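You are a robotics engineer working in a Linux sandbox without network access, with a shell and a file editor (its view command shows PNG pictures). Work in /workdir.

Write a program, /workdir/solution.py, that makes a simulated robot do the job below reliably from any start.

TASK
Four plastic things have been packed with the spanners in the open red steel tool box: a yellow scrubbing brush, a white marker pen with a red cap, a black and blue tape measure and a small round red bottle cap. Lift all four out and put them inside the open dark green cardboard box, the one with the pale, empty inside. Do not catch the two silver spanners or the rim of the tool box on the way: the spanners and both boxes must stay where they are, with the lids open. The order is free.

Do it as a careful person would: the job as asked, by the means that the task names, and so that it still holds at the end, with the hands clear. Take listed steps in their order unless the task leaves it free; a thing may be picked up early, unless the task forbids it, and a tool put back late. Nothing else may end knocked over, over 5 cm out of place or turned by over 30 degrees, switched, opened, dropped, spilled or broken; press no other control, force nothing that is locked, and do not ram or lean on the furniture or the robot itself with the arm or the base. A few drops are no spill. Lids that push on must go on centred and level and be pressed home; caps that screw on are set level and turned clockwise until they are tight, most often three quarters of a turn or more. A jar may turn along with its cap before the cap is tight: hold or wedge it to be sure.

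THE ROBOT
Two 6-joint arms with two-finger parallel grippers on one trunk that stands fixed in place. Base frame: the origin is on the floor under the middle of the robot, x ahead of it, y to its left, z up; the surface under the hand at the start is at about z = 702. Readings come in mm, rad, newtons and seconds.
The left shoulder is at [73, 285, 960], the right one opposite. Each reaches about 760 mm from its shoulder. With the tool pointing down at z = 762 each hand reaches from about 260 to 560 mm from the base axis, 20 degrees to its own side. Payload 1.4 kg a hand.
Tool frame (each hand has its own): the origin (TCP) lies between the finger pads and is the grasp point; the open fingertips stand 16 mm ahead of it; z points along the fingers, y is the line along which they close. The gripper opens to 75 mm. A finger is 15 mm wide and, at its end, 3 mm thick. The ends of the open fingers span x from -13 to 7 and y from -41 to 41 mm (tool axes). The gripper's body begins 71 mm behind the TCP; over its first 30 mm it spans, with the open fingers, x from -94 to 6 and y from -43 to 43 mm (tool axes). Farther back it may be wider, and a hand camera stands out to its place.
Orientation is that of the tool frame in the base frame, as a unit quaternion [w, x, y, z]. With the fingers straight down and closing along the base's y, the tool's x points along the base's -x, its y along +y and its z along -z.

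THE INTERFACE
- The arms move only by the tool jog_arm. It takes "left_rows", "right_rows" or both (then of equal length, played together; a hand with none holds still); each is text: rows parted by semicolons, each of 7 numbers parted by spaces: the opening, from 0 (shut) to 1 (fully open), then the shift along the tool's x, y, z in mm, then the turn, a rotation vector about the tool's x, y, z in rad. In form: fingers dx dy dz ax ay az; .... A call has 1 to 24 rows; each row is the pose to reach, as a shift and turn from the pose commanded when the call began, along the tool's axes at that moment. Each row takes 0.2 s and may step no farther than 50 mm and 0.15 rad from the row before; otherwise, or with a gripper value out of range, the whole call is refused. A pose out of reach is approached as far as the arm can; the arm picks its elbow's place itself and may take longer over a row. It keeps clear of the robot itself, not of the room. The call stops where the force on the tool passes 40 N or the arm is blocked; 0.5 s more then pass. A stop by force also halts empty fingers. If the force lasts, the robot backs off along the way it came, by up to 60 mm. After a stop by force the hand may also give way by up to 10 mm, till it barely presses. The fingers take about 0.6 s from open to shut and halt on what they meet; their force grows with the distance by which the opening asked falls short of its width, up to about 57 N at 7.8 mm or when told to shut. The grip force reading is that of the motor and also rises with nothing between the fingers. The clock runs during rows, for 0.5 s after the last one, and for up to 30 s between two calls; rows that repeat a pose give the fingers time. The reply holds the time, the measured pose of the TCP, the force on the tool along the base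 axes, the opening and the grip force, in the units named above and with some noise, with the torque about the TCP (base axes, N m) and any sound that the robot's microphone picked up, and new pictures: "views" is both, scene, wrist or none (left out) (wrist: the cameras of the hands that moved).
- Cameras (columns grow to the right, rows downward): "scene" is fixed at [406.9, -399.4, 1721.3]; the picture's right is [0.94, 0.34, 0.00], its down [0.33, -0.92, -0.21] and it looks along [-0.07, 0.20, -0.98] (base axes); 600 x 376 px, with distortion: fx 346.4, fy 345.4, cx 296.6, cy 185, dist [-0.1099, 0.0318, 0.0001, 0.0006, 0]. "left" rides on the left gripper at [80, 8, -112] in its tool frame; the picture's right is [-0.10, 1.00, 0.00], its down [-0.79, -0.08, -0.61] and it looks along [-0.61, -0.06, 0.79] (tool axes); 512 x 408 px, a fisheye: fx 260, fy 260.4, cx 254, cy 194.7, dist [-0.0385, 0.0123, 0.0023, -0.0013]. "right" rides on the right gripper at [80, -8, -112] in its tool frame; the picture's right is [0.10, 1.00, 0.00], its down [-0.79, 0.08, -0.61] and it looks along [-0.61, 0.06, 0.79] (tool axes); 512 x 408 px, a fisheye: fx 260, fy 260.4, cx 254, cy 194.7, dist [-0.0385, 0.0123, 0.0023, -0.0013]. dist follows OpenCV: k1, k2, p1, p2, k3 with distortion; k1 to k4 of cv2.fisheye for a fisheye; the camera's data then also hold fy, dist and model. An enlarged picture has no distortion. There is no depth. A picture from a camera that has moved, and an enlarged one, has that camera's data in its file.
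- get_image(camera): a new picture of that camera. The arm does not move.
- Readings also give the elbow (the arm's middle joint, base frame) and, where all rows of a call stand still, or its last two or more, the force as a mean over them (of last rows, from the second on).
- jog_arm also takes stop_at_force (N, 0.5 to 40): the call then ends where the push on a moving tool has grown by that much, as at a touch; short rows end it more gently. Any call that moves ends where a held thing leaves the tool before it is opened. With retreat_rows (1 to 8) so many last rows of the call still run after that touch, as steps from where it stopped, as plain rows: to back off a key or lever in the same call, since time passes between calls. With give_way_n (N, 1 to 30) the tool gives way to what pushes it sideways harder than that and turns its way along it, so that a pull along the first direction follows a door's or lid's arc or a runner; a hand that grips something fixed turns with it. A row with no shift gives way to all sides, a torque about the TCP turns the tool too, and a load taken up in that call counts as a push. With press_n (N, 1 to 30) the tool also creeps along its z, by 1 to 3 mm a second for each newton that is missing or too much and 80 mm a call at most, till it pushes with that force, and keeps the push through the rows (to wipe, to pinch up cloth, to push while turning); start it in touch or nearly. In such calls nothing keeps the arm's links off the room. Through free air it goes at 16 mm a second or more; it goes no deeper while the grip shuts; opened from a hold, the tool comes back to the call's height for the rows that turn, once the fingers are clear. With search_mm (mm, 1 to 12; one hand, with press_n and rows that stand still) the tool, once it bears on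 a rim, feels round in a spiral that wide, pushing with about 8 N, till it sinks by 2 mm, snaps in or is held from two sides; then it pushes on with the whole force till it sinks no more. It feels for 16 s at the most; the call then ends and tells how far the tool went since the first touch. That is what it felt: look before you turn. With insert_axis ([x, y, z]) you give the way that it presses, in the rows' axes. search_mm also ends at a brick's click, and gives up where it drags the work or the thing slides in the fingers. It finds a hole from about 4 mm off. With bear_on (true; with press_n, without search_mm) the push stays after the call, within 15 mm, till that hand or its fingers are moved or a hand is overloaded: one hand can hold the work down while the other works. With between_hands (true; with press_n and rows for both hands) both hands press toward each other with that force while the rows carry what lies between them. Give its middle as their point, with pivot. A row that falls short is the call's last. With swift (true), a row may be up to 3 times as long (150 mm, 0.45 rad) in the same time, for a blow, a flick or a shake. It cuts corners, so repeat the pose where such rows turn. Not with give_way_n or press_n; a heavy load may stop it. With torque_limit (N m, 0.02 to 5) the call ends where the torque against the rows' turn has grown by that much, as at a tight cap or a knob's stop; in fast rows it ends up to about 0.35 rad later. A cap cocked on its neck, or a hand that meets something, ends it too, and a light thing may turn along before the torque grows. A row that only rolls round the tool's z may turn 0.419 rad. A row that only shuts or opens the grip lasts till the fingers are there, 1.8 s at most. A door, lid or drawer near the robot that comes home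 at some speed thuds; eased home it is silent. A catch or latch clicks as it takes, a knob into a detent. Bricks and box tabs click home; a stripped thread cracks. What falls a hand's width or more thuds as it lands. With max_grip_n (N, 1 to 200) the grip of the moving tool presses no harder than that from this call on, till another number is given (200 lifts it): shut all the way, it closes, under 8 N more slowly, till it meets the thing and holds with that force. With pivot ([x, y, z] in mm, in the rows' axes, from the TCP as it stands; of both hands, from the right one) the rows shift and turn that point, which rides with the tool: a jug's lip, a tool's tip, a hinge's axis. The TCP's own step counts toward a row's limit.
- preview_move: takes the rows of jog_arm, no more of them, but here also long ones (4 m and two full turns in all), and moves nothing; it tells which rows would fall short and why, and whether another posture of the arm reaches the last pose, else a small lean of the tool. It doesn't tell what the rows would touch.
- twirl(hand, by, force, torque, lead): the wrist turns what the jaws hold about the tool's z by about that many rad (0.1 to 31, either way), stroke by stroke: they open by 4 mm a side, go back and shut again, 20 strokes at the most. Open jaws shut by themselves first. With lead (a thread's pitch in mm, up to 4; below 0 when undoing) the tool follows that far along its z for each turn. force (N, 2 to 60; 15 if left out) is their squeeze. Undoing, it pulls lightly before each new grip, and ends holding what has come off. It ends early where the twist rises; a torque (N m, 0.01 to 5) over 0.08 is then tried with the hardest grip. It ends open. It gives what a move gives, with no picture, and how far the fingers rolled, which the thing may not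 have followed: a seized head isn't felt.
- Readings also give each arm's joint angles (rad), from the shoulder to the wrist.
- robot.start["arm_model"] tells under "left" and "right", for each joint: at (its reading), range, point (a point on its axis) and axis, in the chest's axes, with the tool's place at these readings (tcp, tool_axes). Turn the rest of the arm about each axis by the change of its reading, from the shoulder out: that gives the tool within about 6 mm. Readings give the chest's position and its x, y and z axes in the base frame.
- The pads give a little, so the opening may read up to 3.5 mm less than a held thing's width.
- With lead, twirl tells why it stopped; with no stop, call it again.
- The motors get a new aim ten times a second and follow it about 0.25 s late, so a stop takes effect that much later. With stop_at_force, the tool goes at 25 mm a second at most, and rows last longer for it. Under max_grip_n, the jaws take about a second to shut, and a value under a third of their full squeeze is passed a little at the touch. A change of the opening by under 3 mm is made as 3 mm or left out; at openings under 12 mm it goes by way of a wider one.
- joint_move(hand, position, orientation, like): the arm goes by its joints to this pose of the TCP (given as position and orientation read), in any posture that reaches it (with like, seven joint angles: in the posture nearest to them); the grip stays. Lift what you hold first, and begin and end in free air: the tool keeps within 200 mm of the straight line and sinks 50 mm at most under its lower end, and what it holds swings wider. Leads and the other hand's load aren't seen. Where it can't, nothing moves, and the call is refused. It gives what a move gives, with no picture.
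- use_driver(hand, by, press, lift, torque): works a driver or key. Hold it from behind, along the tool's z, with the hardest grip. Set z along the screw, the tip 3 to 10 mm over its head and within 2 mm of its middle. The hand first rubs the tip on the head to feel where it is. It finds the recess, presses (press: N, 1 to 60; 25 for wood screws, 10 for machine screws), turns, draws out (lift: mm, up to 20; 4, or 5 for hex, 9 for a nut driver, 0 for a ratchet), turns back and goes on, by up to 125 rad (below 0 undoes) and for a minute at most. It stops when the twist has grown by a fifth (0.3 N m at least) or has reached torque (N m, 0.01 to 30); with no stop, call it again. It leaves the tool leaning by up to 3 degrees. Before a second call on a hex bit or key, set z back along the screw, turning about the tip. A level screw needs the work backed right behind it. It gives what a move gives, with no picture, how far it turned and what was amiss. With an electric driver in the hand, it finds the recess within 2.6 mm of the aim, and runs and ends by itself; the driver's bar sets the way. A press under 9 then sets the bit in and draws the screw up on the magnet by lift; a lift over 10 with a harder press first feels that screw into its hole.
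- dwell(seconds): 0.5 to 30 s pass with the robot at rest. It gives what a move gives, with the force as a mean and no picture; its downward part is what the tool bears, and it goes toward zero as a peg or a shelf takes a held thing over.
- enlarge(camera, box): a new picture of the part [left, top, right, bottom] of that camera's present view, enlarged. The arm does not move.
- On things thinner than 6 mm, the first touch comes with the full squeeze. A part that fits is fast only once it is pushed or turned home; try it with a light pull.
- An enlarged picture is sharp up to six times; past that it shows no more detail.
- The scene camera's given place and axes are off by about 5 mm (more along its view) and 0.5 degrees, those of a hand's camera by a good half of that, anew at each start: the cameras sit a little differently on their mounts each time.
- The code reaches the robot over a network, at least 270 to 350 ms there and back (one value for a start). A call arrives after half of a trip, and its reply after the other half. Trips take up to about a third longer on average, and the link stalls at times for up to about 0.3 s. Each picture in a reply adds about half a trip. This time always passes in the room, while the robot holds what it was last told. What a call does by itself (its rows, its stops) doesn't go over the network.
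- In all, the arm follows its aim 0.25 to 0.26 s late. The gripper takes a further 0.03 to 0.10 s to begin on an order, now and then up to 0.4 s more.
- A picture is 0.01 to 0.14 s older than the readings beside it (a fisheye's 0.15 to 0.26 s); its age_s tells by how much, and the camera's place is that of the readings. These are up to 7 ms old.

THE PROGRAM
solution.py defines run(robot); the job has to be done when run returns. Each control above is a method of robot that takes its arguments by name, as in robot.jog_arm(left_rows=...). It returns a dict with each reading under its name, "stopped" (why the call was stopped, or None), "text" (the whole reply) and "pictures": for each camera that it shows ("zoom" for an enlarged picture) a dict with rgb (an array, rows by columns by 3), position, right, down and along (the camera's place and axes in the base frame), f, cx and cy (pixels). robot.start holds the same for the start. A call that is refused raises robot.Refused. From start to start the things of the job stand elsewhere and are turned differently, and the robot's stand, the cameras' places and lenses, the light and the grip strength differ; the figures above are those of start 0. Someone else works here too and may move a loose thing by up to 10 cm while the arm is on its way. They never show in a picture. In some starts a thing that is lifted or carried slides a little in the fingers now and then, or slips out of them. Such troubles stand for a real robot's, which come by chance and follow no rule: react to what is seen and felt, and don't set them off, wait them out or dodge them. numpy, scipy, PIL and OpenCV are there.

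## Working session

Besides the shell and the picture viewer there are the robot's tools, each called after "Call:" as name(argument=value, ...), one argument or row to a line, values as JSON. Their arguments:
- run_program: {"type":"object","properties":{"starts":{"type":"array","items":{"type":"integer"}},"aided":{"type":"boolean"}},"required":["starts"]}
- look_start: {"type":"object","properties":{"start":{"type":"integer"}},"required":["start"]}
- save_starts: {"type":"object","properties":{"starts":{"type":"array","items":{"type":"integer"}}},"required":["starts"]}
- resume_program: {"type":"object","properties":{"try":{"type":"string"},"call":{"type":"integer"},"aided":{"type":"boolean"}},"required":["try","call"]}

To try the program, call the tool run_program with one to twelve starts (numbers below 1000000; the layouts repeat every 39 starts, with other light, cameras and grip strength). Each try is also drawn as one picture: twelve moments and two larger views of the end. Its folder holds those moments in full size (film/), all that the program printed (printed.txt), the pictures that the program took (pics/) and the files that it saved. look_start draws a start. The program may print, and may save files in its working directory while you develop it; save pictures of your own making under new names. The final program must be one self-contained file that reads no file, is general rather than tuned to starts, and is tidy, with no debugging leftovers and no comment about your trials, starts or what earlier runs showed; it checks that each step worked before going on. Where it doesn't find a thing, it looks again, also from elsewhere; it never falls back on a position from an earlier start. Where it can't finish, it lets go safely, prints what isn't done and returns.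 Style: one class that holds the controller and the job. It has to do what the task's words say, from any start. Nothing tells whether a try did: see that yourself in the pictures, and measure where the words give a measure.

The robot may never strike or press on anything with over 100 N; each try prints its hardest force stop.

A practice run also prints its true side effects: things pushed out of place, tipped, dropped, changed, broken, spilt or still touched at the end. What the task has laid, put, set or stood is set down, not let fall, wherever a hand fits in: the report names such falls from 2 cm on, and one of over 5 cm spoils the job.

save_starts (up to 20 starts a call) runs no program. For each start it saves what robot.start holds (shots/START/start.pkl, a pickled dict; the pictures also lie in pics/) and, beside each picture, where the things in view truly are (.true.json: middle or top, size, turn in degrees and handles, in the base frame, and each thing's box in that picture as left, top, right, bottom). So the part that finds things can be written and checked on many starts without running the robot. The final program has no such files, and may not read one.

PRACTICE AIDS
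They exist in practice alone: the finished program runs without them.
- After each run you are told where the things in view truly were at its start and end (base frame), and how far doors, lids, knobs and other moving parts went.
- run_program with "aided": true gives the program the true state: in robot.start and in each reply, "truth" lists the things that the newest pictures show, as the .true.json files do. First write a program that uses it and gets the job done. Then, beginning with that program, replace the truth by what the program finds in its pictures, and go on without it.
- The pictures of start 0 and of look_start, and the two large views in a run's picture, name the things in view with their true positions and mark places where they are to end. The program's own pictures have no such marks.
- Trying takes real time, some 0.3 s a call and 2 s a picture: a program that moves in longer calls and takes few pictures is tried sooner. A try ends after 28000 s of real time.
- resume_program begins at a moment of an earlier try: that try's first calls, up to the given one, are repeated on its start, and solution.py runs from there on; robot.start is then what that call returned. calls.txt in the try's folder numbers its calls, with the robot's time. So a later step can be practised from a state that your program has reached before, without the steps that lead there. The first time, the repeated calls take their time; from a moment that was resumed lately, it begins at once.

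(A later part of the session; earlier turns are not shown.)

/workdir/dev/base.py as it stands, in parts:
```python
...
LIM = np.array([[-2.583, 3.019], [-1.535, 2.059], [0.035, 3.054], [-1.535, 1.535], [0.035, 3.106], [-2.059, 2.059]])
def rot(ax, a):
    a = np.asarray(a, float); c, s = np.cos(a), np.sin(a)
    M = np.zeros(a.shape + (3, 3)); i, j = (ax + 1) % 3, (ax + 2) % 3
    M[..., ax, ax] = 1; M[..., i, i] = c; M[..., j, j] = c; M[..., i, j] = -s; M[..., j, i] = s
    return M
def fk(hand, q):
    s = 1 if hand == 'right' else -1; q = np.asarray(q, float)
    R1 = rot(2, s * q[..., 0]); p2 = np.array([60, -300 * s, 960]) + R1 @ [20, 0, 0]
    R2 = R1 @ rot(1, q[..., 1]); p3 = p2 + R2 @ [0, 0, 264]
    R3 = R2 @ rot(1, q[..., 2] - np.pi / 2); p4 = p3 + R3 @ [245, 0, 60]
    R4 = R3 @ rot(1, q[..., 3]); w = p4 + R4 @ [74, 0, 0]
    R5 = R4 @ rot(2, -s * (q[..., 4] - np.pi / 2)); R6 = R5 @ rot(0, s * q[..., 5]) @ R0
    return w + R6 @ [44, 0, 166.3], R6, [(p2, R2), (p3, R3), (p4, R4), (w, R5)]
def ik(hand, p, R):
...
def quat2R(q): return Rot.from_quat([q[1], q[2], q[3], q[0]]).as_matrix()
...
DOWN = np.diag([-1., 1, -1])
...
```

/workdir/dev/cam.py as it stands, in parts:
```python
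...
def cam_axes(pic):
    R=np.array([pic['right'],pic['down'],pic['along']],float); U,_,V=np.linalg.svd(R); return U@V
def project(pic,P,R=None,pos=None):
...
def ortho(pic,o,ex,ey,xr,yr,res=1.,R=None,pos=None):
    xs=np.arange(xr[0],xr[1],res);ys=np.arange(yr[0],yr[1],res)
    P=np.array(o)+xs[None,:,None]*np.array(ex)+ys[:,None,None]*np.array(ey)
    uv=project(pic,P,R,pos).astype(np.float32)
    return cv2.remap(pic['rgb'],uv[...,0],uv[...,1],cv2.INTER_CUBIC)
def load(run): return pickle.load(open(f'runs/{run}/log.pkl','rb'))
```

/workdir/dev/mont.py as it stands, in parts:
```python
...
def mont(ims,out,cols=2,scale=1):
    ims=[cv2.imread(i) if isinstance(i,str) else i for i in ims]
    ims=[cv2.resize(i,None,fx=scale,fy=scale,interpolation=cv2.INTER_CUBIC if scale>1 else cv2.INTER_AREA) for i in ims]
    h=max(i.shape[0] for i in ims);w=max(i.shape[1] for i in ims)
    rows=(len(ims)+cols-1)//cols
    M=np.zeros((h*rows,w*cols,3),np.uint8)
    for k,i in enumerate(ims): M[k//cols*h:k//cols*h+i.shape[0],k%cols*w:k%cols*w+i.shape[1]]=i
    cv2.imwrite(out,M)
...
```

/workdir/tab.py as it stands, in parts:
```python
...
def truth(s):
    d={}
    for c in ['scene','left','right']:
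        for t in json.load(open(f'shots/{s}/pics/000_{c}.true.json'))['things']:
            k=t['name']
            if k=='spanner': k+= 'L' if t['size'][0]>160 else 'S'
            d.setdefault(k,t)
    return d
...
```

View /workdir/v/a.png

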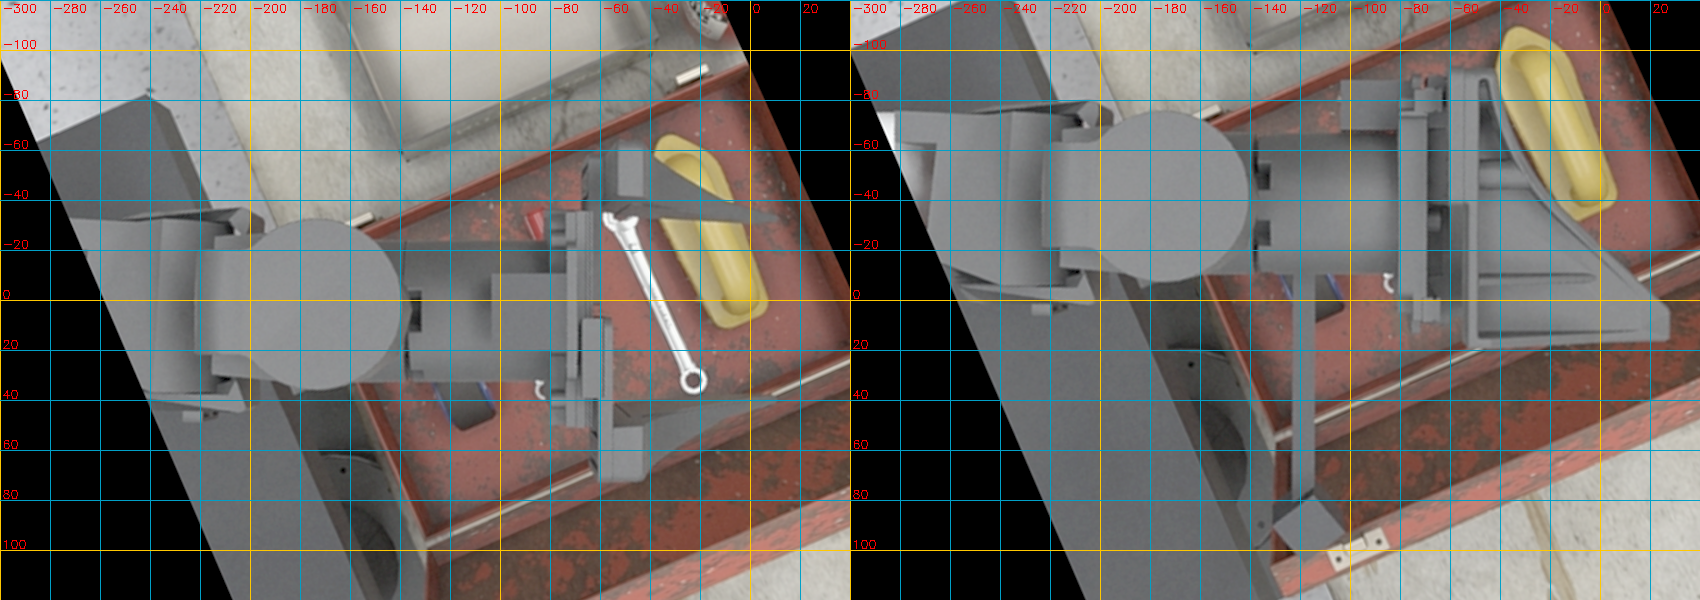

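View /workdir/v/b.png

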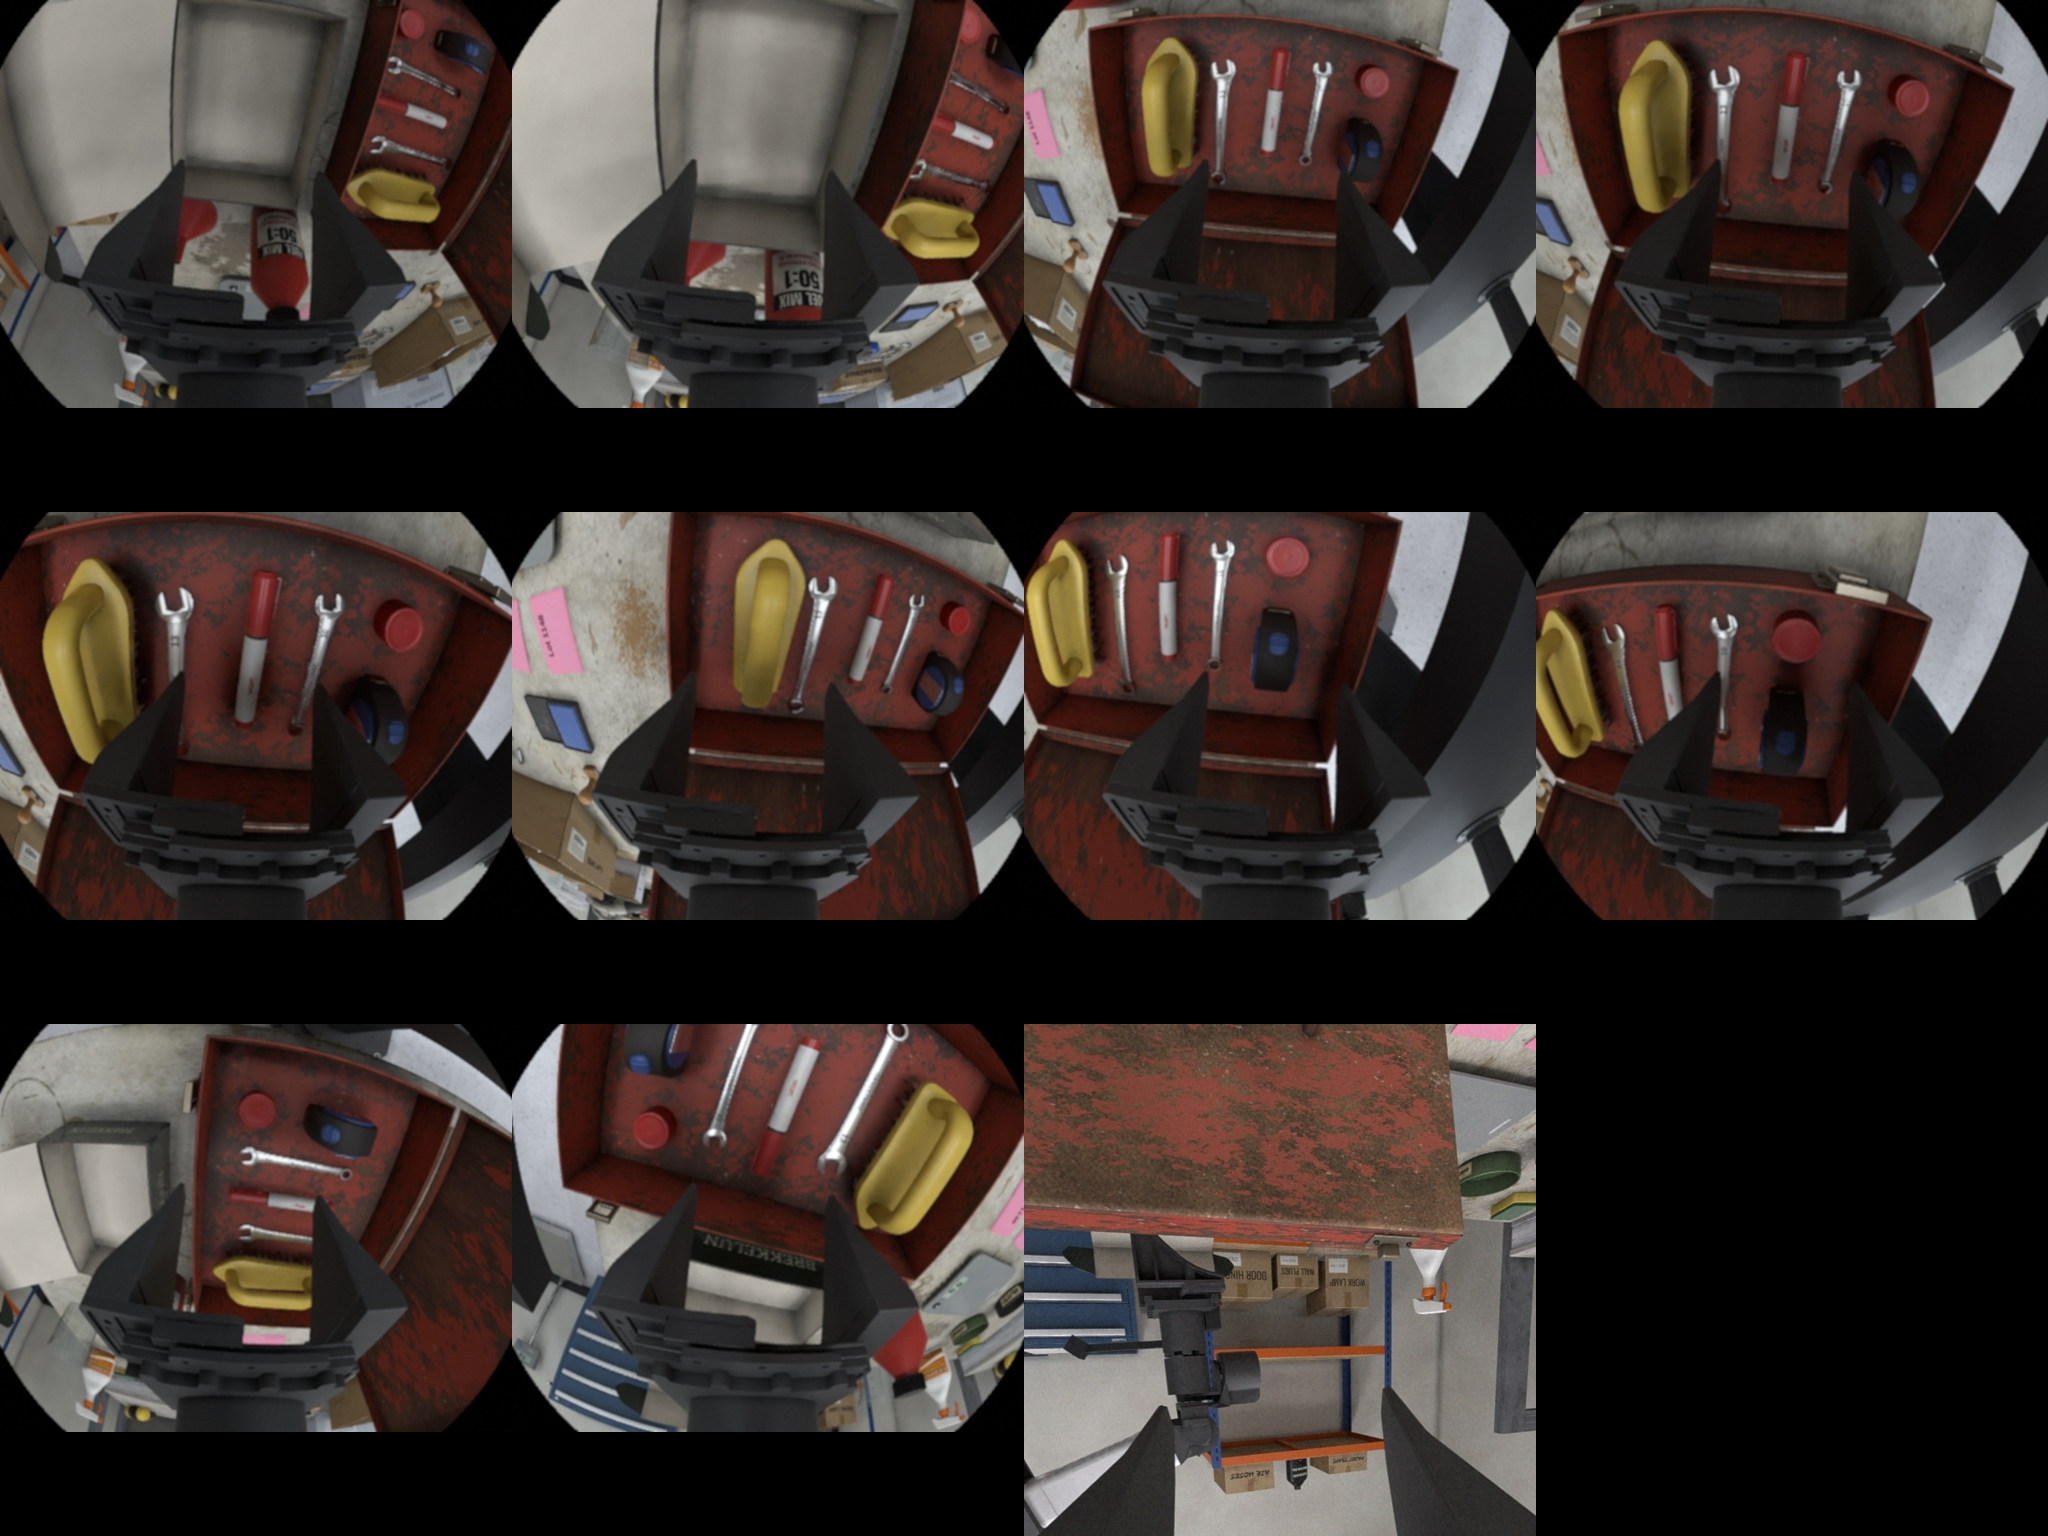

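```bash
cd /workdir; cat > dev/reg0.py <<'E'
import sys; sys.path.insert(0,'dev')
from base import *; from cam import *; from mont import mont
from scipy.optimize import least_squares
np.set_printoptions(precision=1,suppress=True,linewidth=150)
L=load('004_start3'); d=dict(L)
def feat(rgb):
    g=np.log(rgb.astype(np.float32)[...,0]+10)
    g=cv2.GaussianBlur(g,(0,0),1.0)-cv2.GaussianBlur(g,(0,0),5)
    return g
ref=d['toolbox']['pictures']['zoom']
xr=(210,590);yr=(-290,-50)
A=ortho(ref,[0,0,705],[1,0,0],[0,1,0],xr,yr); FA=feat(A)
ims=[A]
for tag in ['t0','t1','t2','t3','t4','t5','t6','t7']:
    rep=d[tag];pic=rep['pictures']['right'];Rc=cam_axes(pic);pos=np.array(pic['position'])
    R,p=Rc,pos
    for it,(S,W) in enumerate([(30,20),(8,14),(4,14)]):
        B=ortho(pic,[0,0,705],[1,0,0],[0,1,0],xr,yr,1.,R,p);FB=feat(B)
        X=[];U=[]
        FBp=cv2.copyMakeBorder(FB,S,S,S,S,cv2.BORDER_CONSTANT)
        for y in range(W,FA.shape[0]-W,12):
            for x in range(W,FA.shape[1]-W,12):
                r=cv2.matchTemplate(FBp[y-W:y+W+1+2*S,x-W:x+W+1+2*S],FA[y-W:y+W+1,x-W:x+W+1],cv2.TM_CCOEFF_NORMED)
                _,m,_,(i,j)=cv2.minMaxLoc(r)
                if m>0.5 and 0<i<2*S and 0<j<2*S:
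                    dx=0.5*(r[j,i+1]-r[j,i-1])/(2*m-r[j,i+1]-r[j,i-1]);dy=0.5*(r[j+1,i]-r[j-1,i])/(2*m-r[j+1,i]-r[j-1,i])
                    X.append([xr[0]+x,yr[0]+y,705]);U.append([xr[0]+x+i-S+dx,yr[0]+y+j-S+dy,705])
        X=np.array(X,float);U=project(pic,np.array(U),R,p)
        H,inl=cv2.findHomography(X[:,:2],U,cv2.RANSAC,8)
        def f(v): return (project(pic,X,Rc@Rot.from_rotvec(v[3:]/100).as_matrix().T,pos+v[:3])-U).ravel()
        v=np.zeros(6) if it==0 else v
        for sc in ([8,3,1] if it==0 else [1,0.5]): v=least_squares(f,v,loss='cauchy',f_scale=sc).x
        e=np.linalg.norm(f(v).reshape(-1,2),axis=1)
        R=Rc@Rot.from_rotvec(v[3:]/100).as_matrix().T;p=pos+v[:3]
    D=Rot.from_rotvec(v[3:]/100).as_matrix()
    tcp=np.array(rep['right_position']); Rt=quat2R(rep['right_orientation'])
    print(tag,len(X),(e<1).sum(),'dcam',v[:3],'rot',np.degrees(v[3:]/100),'dtcp',p+D@(tcp-pos)-tcp,'rot tool',np.degrees(Rt.T@v[3:]/100),np.round(rep['right_joint angles'],2).tolist())
    ims.append(B)
mont([i[:,:,::-1] for i in ims],'v/a.png',3)
E
time python3 dev/reg0.py
```

```text
t0 298 236 dcam [ 7.   6.4 -2.4] rot [-0.7  1.2  2.8] dtcp [ 0.8  4.6 -3.1] rot tool [-1.2  0.7 -2.8] [0.41, 0.37, 0.0, 1.7, 1.07, 1.57, -1.15]
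t1 267 204 dcam [ 6.9  6.5 -2. ] rot [-0.7  1.1  2.8] dtcp [ 0.8  4.6 -2.8] rot tool [-1.1  0.7 -2.8] [0.41, 0.46, 0.0, 1.85, 0.82, 1.57, -1.15]
t2 249 165 dcam [ 6.7  7.5 -2.2] rot [-0.7  1.   2.9] dtcp [ 0.6  5.5 -3.1] rot tool [-1.   0.7 -2.9] [0.41, 0.57, 0.0, 1.91, 0.65, 1.57, -1.15]
t3 265 180 dcam [ 6.6 12.1 -1.1] rot [-1.  1.  3.] dtcp [ 0.6  9.6 -2.4] rot tool [-1.  1. -3.] [0.33, 0.87, 0.0, 1.04, 1.22, 1.57, -1.23]
t4 261 180 dcam [ 5.9  4.4 -2.6] rot [-0.7  0.6  2.9] dtcp [ 0.8  2.3 -3.5] rot tool [-0.6  0.8 -2.8] [0.66, 0.18, 0.0, 2.18, 0.8, 1.57, -0.91]
t5 171 107 dcam [ 7.1  5.6 -3.4] rot [-0.4  1.   3.1] dtcp [ 0.9  4.3 -3.7] rot tool [-1.   0.4 -3.1] [0.45, 0.18, 0.0, 2.41, 0.54, 1.57, -1.12]
t6 236 193 dcam [ 1.6  3.9 -2. ] rot [-0.5  0.3  3.1] dtcp [ 0.5  7.2 -2.6] rot tool [ 0.5  0.3 -3.1] [0.21, 0.15, 0.0, 2.08, 0.93, 1.57, 0.21]
t7 226 160 dcam [-3.4  9.  -5.7] rot [-1.1  0.3  3.1] dtcp [ 0.2  8.  -4.3] rot tool [ 0.5 -1.1 -3.1] [0.11, 0.4, 0.0, 1.96, 0.79, 1.57, 1.5]
real	0m28.630s
user	0m27.088s
sys	0m1.302s
```

View /workdir/v/a.png

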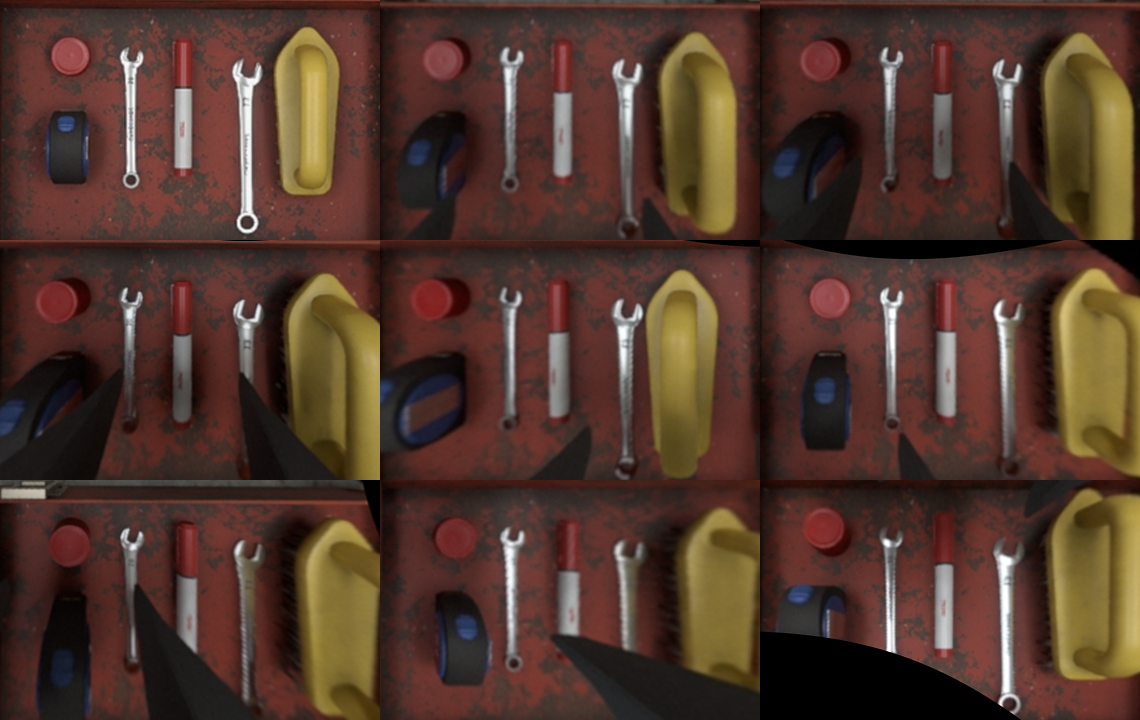

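```bash
cd /workdir; cat > dev/wire.py <<'E'
import sys; sys.path.insert(0,'dev'); sys.path.insert(0,'.')
from base import *; from cam import *; from mont import mont; from tab import truth
def green_wire(L=155,F=66,ear=152,ang=150):
    a=np.radians(ang);d=np.array([0,-np.cos(a),np.sin(a)]);f=np.array([0,-np.sin(a),-np.cos(a)]);h=np.array([0,76,776.]);X=np.array([1.,0,0])
    rim=[[-111,-76,773],[111,-76,773],[111,76,773],[-111,76,773],[-111,-76,773]]
    foot=[[x,y,702] for x,y,_ in rim]
    lid=[h-111*X,h-111*X+L*d,h+111*X+L*d,h+111*X]
    e=h+L*d
    flap=[e-111*X,e-ear*X,e-ear*X+F*f,e+ear*X+F*f,e+ear*X,e+111*X]
    return [np.array(w,float) for w in (rim,foot,lid,flap)]
def tool_wire(ang=100,D=30):
    a=np.radians(ang);d=np.array([0,-np.cos(a),np.sin(a)]);n=np.array([0,np.sin(a),np.cos(a)]);h=np.array([0,124,778.]);X=np.array([1.,0,0])
    rim=[[-192.5,-121.5,778],[192.5,-121.5,778],[192.5,121.5,778],[-192.5,121.5,778],[-192.5,-121.5,778]]
    foot=[[x,y,705] for x,y,_ in rim]
    lid=[h-192.5*X,h-192.5*X+245*d,h+192.5*X+245*d,h+192.5*X,h-192.5*X]
    return [np.array(w,float) for w in (rim,foot,lid,np.array(lid)+D*n)]
def place(W,t): 
    R=rot(2,np.radians(t['yaw'])); return [w@R.T+[t['centre'][0],t['centre'][1],0] for w in W]
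def draw(pic,W,sc,crop=None,R=None,pos=None,gam=0.8):
    im=cv2.resize(pic['rgb'][:,:,::-1],None,fx=sc,fy=sc,interpolation=cv2.INTER_CUBIC); im=(255*(im/255.)**gam).astype(np.uint8); al=[]
    for w in W:
        pts=np.concatenate([np.linspace(a,b,12) for a,b in zip(w[:-1],w[1:])])
        uv=(project(pic,pts,R,pos)+0.5)*sc-0.5; al.append(uv)
        cv2.polylines(im,[np.round(uv*16).astype(np.int32)],False,(255,255,0),1,cv2.LINE_AA,4)
    if crop:
        c=np.concatenate(al);c=(c.min(0)+c.max(0))/2;x,y=np.clip(c-crop/2,0,np.array(im.shape[1::-1])-crop).astype(int);im=im[y:y+crop,x:x+crop]
    return im
if __name__=='__main__':
    ims=[]
    for s in [26,28,33,14,4,8]:
        pic=pickle.load(open(f'shots/{s}/start.pkl','rb'))['pictures']['scene']
        ims.append(draw(pic,place(green_wire(),truth(s)['green brake pad box']),3,520))
    mont(ims,'v/a.png',3)
    d=dict(load('004_start3'));T=truth(3)
    mont([draw(d['toolbox']['pictures']['zoom'],place(tool_wire(),T['red tool box']),1.5),draw(d['green']['pictures']['zoom'],place(green_wire(),T['green brake pad box']),1.5)],'v/b.png',2)
E
python3 dev/wire.py
```

```text
(no output)
```

View /workdir/v/a.png

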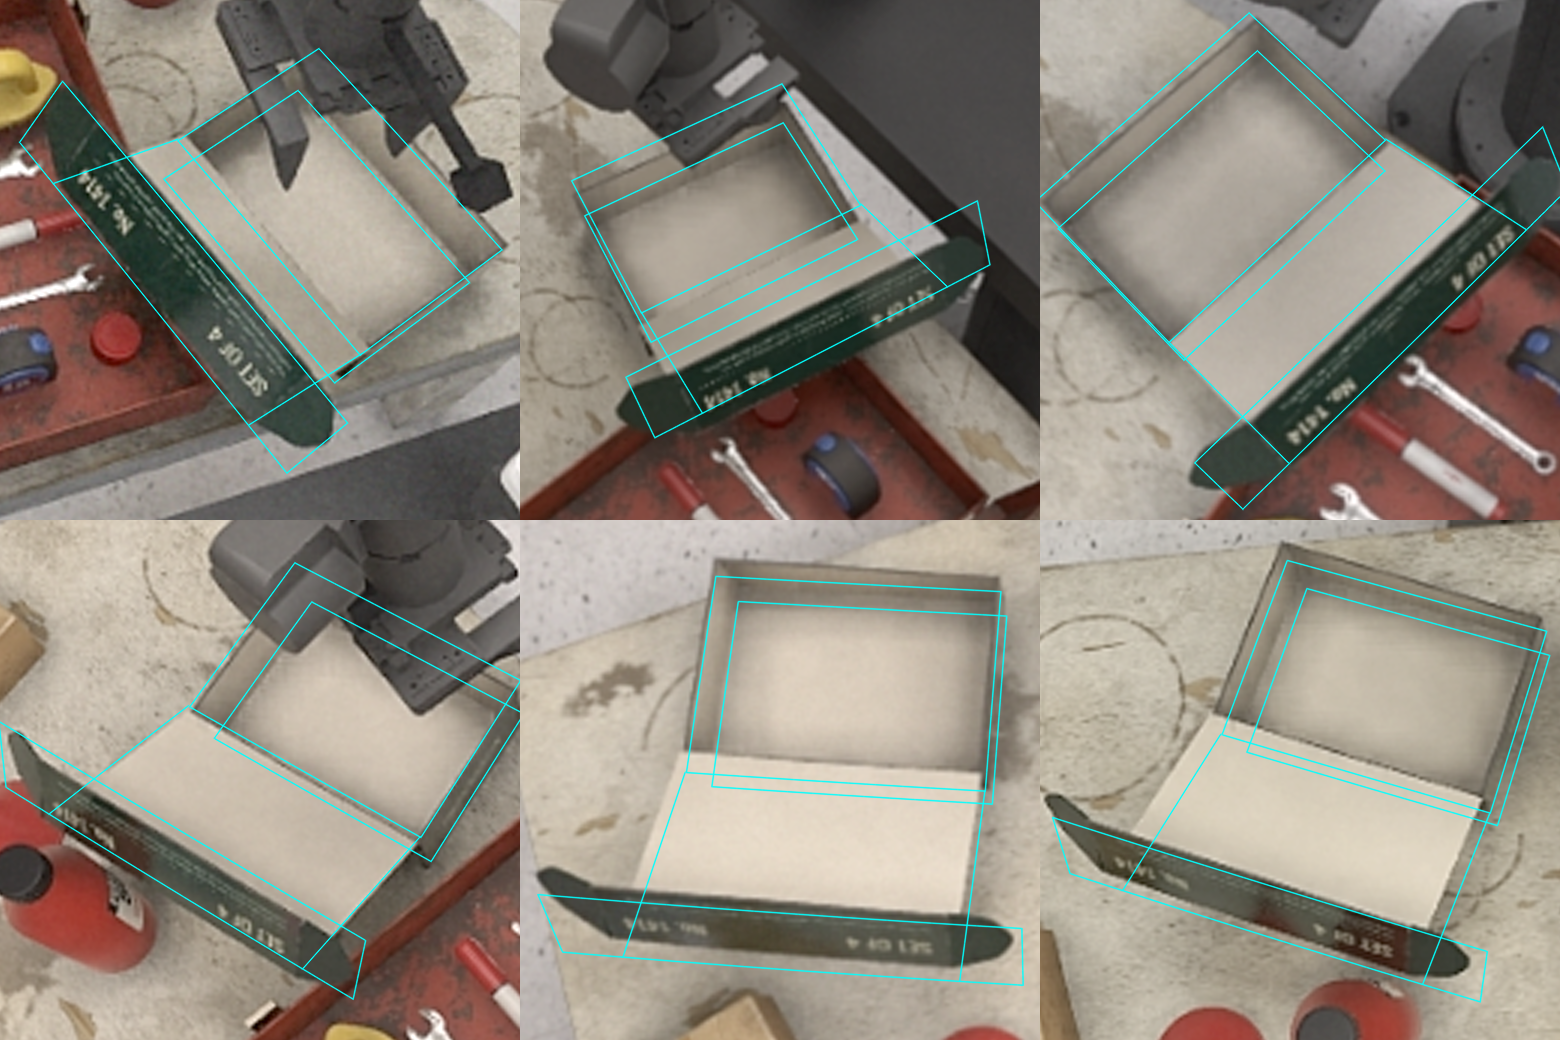

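View /workdir/v/b.png

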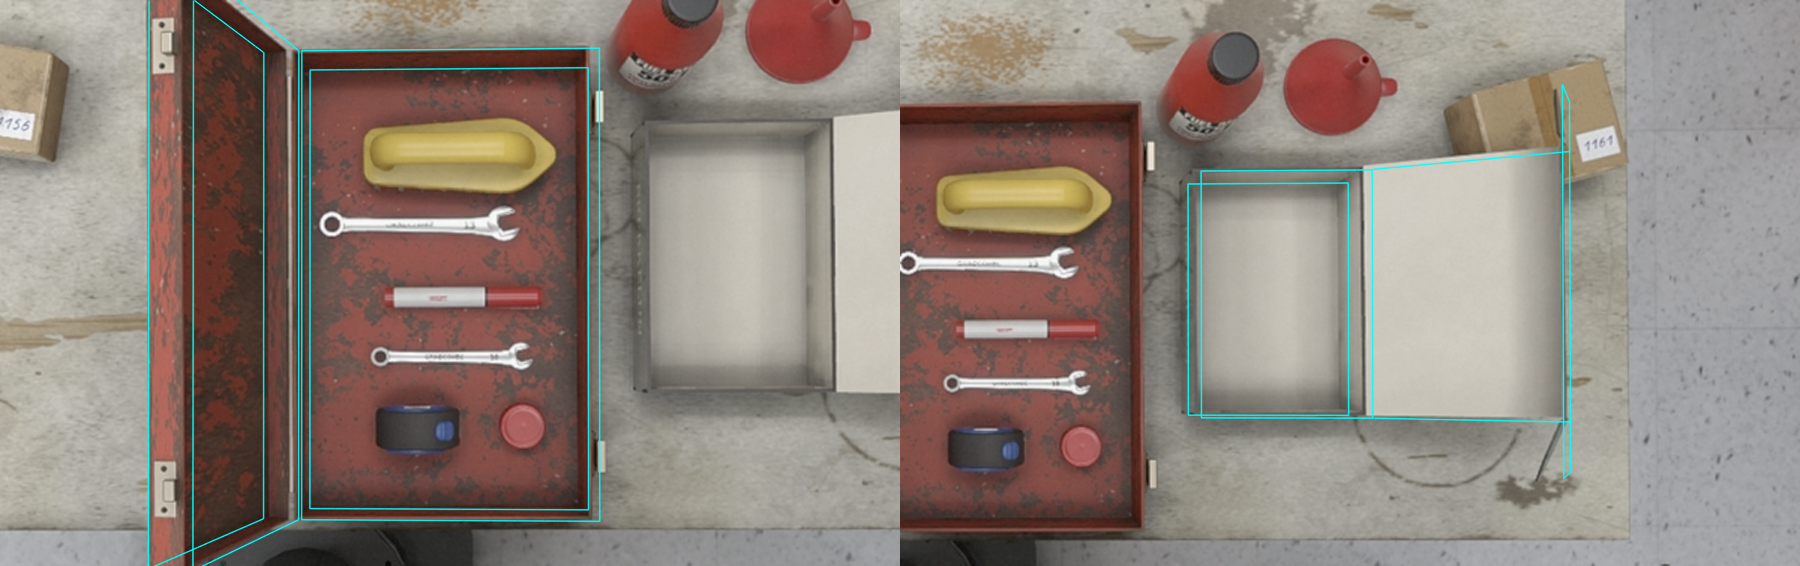

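```bash
cd /workdir; cat > dev/feas.py <<'E'
import sys; sys.path.insert(0,'dev'); sys.path.insert(0,'.')
from base import *; from tab import truth, starts
def finger_pts(h):
    Z=[16,5,-10,-25,-38,-47,-53,-65];X=[-5,-13,-27,-42,-60,-85,-94,-94];T=[3,4.5,7.5,13,20,27,28,28];P=[]
    for z in [16,10,2,-7,-16,-25,-33,-40,-47,-53,-65]:
        x0=np.interp(-z,-np.array(Z),X);t=np.interp(-z,-np.array(Z),T)
        for x in np.linspace(x0,6,int((6-x0)/16)+2):
            for s in (-1,1): P+=[[x,s*(h+t),z,0]]+([[x,s*h,z,0]] if x in(x0,6) else [])
    return np.array(P)
def body_pts(hand):
    P=[[x,y,z,4] for x in np.linspace(-90,2,7) for y in np.linspace(-39,39,6) for z in (-69,-81) if abs(y)>38 or x in(-90,2)]
    P+=[[-44,0,z,29] for z in np.arange(-105,-190,-12)]+[[-84,0,z,13] for z in (-88,-98)]
    s=-1 if hand=='right' else 1
    P+=[[x,s*8*(x+20)/105,-122,7] for x in range(-10,80,10)]+[[88,8*s,-122,19]]
    return np.array(P,float)
def arm_pts(hand,q):
    p,R,F=fk(hand,q); (p2,R2),(p3,R3),(p4,R4),(w,R5)=F; out=[]
    for (o,Rr),S in [((w,R5),[[0,0,z,33] for z in (15,30,45)]),((p4,R4),[[0,0,0,40],[20,0,15,40],[40,0,35,38],[74,0,50,34]]),((p3,R3),[[x,0,60,38] for x in range(30,245,30)]+[[0,0,0,50]])]:
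        S=np.array(S,float); out.append(np.concatenate([o[:,None]+np.einsum('nij,kj->nki',Rr,S[:,:3]),np.broadcast_to(S[:,3:],(len(o),len(S),1))],2))
    return np.concatenate(out,1)
def boxes(T):
    B=[]
    def add(name,Rz,o,c,h,Rl=np.eye(3)): B.append((name,o+Rz@np.array(c,float),Rz@Rl,np.array(h,float)))
    t=T['red tool box'];Rz=rot(2,np.radians(t['yaw']));o=np.array([*t['centre'][:2],0])
    for s in(-1,1): add('twall',Rz,o,[s*191,0,740],[2,121.5,38]);add('twall',Rz,o,[0,s*120,740],[192.5,2,38])
    Rl=rot(0,np.radians(-100));add('tlid',Rz,o,np.array([0,124,778])+Rl@[0,-122,17],[194,124,17],Rl)
    t=T['green brake pad box'];Rz=rot(2,np.radians(t['yaw']));o=np.array([*t['centre'][:2],0])
    for s in(-1,1): add('gwall',Rz,o,[s*109,0,737],[2,76,36]);add('gwall',Rz,o,[0,s*75,737],[111,1,36])
    Rl=rot(0,np.radians(-150));add('glid',Rz,o,np.array([0,76,776])+Rl@[0,-77,0],[111,77,1],Rl)
    add('flap',Rz,o,np.array([0,76,776])+Rl@[0,-153,-32],[111,1,32],Rl)
    add('ear',Rz,o,np.array([0,76,776])+Rl@[0,-148,-34],[155,6,26],Rl)
    return B
def clear(P,B):
    D=[]
    for n,c,R,h in B:
        d=np.abs((P[...,:3]-c)@R)-h
        D.append((np.linalg.norm(np.maximum(d,0),axis=-1)+np.minimum(d.max(-1),0)-P[...,3]).min(-1))
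    return np.array(D).T
def evaluate(T,hand,tip,R,h):
    H=np.concatenate([finger_pts(h),body_pts(hand)]); p=tip
    q,ok=ik(hand,p,R); 
    P=np.concatenate([p[ok,None]+np.einsum('nij,kj->nki',R[ok],H[:,:3]),np.broadcast_to(H[:,3:],(ok.sum(),len(H),1))],2)
    nb=len(finger_pts(h)); low=(P[:,:,2]-P[:,:,3])[:,H[:,2]<-20].min(1)-705
    P=np.concatenate([P,arm_pts(hand,q[ok])],1); B=boxes(T); D=clear(P,B)
    return np.where(ok)[0],np.minimum(D.min(1),low),[B[i][0] for i in D.argmin(1)],q[ok]
if __name__=='__main__':
  for s in [18,28,55,33,32,26,38,36,2]:
    T=truth(s);c=np.array(T['lid']['centre'])
    G=np.array([(y,t,r,o) for y in range(-180,180,10) for t in range(-55,36,7) for r in (-22,-15,-8,0,8,15,22) for o in (-8,0,8)],float)
    R=rot(2,np.radians(G[:,0]))@DOWN@rot(0,np.radians(G[:,2]))@rot(1,np.radians(G[:,1]))
    ex=(rot(2,np.radians(G[:,0]))@DOWN)[:,:,0]
    F=finger_pts(24)[:, :3];F=F[F[:,2]>0]; low=np.einsum('nj,kj->nk',R[:,2],F).min(1)
    p=c+ex*G[:,3:4]-R@[0,0,7.]; p[:,2]=707-low
    for hand in ['right','left']:
        i,cl,nm,q=evaluate(T,hand,p,R,25)
        out=[]
        for rmax in (0,8,15,22):
            m=np.where(abs(G[i,2])<=rmax)[0]
            if len(m): k=m[cl[m].argmax()]; out.append(f'{cl[k]:.0f} {nm[k]} {G[i[k]].astype(int).tolist()}')
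        print(s,hand,' | '.join(out))
E
time python3 dev/feas.py
```

```text
18 right -4 glid [100, 29, 0, 8] | -4 glid [100, 29, 0, 8] | -3 glid [-40, -55, 15, -8] | -2 glid [-40, -48, 22, 0]
18 left -4 glid [80, 29, 0, 8] | -4 glid [-130, -55, -8, 8] | -3 glid [-120, -55, -15, 0] | 2 flap [30, 29, 22, 0]
28 right -4 glid [80, 29, 0, 8] | -4 glid [80, 29, 0, 8] | -3 glid [-30, -55, 15, 8] | -2 twall [150, 22, -22, -8]
28 left -4 glid [70, 29, 0, 8] | -4 glid [70, 29, 8, 8] | -3 glid [-80, -55, 15, 0] | -1 tlid [10, 22, 22, -8]
55 right -5 glid [90, 15, 0, -8] | -4 twall [-40, -55, 8, 8] | -3 ear [160, 22, -15, 0] | 3 twall [160, -6, -22, -8]
55 left -5 glid [80, 15, 0, 8] | -0 glid [-90, -55, -8, 8] | -0 glid [-90, -55, -8, 8] | 9 tlid [20, 22, 22, -8]
33 right -8 glid [140, 8, 0, -8] | -3 twall [170, 29, -8, -8] | -3 twall [170, 29, -8, -8] | -1 glid [50, -13, 22, -8]
33 left -3 glid [-100, -48, 0, 8] | -0 glid [-110, -55, -8, 8] | 10 flap [20, 29, 15, -8] | 19 glid [10, 22, 22, -8]
32 right 0 twall [100, 8, 0, 8] | 0 twall [100, 8, 0, 8] | 2 twall [170, 1, -15, -8] | 9 ear [10, -34, 22, -8]
32 left 0 ear [-80, -48, 0, 8] | 6 ear [40, 15, 8, 8] | 18 glid [50, 22, 15, 0] | 27 glid [80, 8, -22, -8]
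26 right -4 glid [-50, -48, 0, -8] | 1 ear [30, 29, 8, -8] | 12 flap [30, 22, 15, -8] | 19 glid [20, 22, 22, -8]
26 left 5 twall [-80, -48, 0, 8] | 5 tlid [50, 29, 8, -8] | 11 tlid [50, 29, 15, 0] | 21 glid [40, 15, 22, -8]
38 right -1 twall [170, 1, 0, -8] | 2 ear [130, -6, -8, -8] | 9 glid [50, 8, 15, 8] | 20 ear [40, 1, 22, -8]
38 left 7 ear [-100, -48, 0, 8] | 17 ear [40, 22, 8, 0] | 27 glid [50, 15, 15, -8] | 27 glid [50, 15, 15, -8]
36 right -1 twall [170, 15, 0, -8] | 5 twall [30, -13, 8, -8] | 15 twall [10, -6, 15, -8] | 21 twall [20, -13, 22, -8]
36 left 14 twall [-90, -48, 0, 0] | 20 glid [30, 22, 8, -8] | 23 twall [30, 15, 15, -8] | 26 twall [40, 15, 22, -8]
2 right 26 twall [70, 22, 0, -8] | 29 glid [50, 15, 8, -8] | 29 glid [50, 15, 8, -8] | 29 glid [50, 15, 8, -8]
2 left 26 tlid [60, 22, 0, -8] | 29 twall [50, 15, 8, -8] | 29 twall [50, 15, 8, -8] | 29 twall [50, 15, 8, -8]
real	0m56.995s
user	0m51.897s
sys	0m5.226s
```

```bash
cd /workdir; cat > dev/feas2.py <<'E'
import sys; sys.path.insert(0,'dev'); sys.path.insert(0,'.')
from feas import *
for s in [18,28,55,33,32,26,38,36]:
    T=truth(s);c=np.array(T['lid']['centre'])
    G=np.array([(az,lean,spin) for az in range(20,161,10) for lean in range(20,61,5) for spin in range(-180,180,10)],float)
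    # lean the tool so that the wrist lies towards azimuth az
    R=rot(2,np.radians(G[:,0]))@rot(1,np.radians(G[:,1]))@DOWN@rot(2,np.radians(G[:,2]))
    for mode,tip in [('press',[0,-5,728]),('hook',[0,-27,723])]:
        p=np.array([c[0]+tip[0],c[1]+tip[1],tip[2]])-R@[0,0,16.]
        for hand in ['right','left']:
            i,cl,nm,q=evaluate(T,hand,p,R,0)
            m=np.minimum(q-LIM[:,0],LIM[:,1]-q).min(1)>0.06; cl=np.where(m,cl,-99)
            if len(i): k=cl.argmax(); print(s,mode,hand,f'{cl[k]:.0f} {nm[k]} {G[i[k]].astype(int).tolist()}',q[k].round(2))
E
time python3 dev/feas2.py
```

```text
18 press right 13 twall [130, 45, 110] [0.9  1.14 1.21 0.99 2.34 0.63]
18 press left 21 tlid [80, 50, 80] [0.51 1.06 1.54 0.17 0.76 0.67]
18 hook right 17 twall [120, 50, 100] [0.88 1.3  0.99 1.24 2.37 0.7 ]
18 hook left 18 twall [90, 50, 80] [ 0.56  1.03  1.7  -0.14  0.86  0.94]
28 press right 13 glid [110, 45, 110] [0.89 1.32 0.86 1.43 2.22 1.05]
28 press left 25 twall [80, 50, 80] [0.54 1.   1.7  0.04 0.77 0.71]
28 hook right 14 glid [110, 50, 100] [0.89 1.37 0.87 1.45 2.29 0.92]
28 hook left 19 twall [80, 50, 80] [0.58 1.04 1.64 0.02 0.79 0.76]
55 press right 18 glid [120, 45, 110] [0.8  1.5  0.46 1.44 2.32 0.73]
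55 press left 23 glid [110, 45, 100] [ 0.53  0.95  1.74 -0.2   1.1   0.87]
55 hook right 17 twall [120, 50, 100] [0.8  1.49 0.58 1.38 2.4  0.59]
55 hook left 19 twall [80, 50, 80] [0.49 1.26 1.12 0.4  0.76 0.65]
33 press right 0 ear [160, 30, 100] [ 0.97  1.44  0.49  1.07  2.08 -0.11]
33 press left 32 twall [60, 50, 80] [ 0.24  1.43  0.74  1.29  0.74 -0.25]
33 hook right -2 twall [130, 35, -40] [ 1.03  1.49  0.54  1.34  2.14 -1.87]
33 hook left 19 twall [90, 45, 90] [0.27 0.98 1.66 0.25 0.82 0.37]
32 press right 11 glid [140, 25, 90] [0.96 1.36 0.65 1.18 2.01 0.1 ]
32 press left 31 twall [60, 50, 100] [ 0.35  1.19  1.19  0.97  0.72 -0.44]
32 hook right 9 ear [130, 35, 100] [0.96 1.51 0.41 1.4  2.16 0.49]
32 hook left 19 twall [90, 45, 90] [0.38 0.9  1.85 0.04 0.85 0.51]
26 press right 26 tlid [80, 40, 70] [0.68 1.15 1.28 1.27 2.01 0.63]
26 press left 21 glid [120, 35, 100] [ 0.93  0.87  1.79 -0.12  1.5   1.3 ]
26 hook right 19 twall [90, 50, 90] [0.7  1.18 1.34 1.29 2.2  0.92]
26 hook left 17 glid [100, 40, 90] [ 0.88  0.99  1.64 -0.11  1.25  1.16]
38 press right 16 ear [130, 30, 100] [0.95 1.38 0.63 1.28 2.08 0.47]
38 press left 34 twall [100, 40, 70] [ 0.39  0.8   2.06 -0.14  1.    1.04]
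38 hook right 15 twall [120, 30, 80] [0.93 1.46 0.51 1.4  2.05 0.28]
38 hook left 19 twall [90, 45, 90] [ 0.43  0.89  1.87 -0.01  0.87  0.57]
36 press right 26 glid [130, 30, 110] [0.96 1.48 0.39 1.41 2.08 0.65]
36 press left 40 twall [80, 40, 80] [0.36 0.91 1.73 0.35 0.89 0.41]
36 hook right 17 twall [130, 40, 120] [0.98 1.39 0.65 1.32 2.24 0.88]
36 hook left 19 twall [90, 45, 90] [0.39 0.88 1.89 0.   0.86 0.53]
real	0m47.205s
user	0m45.088s
sys	0m2.193s
```

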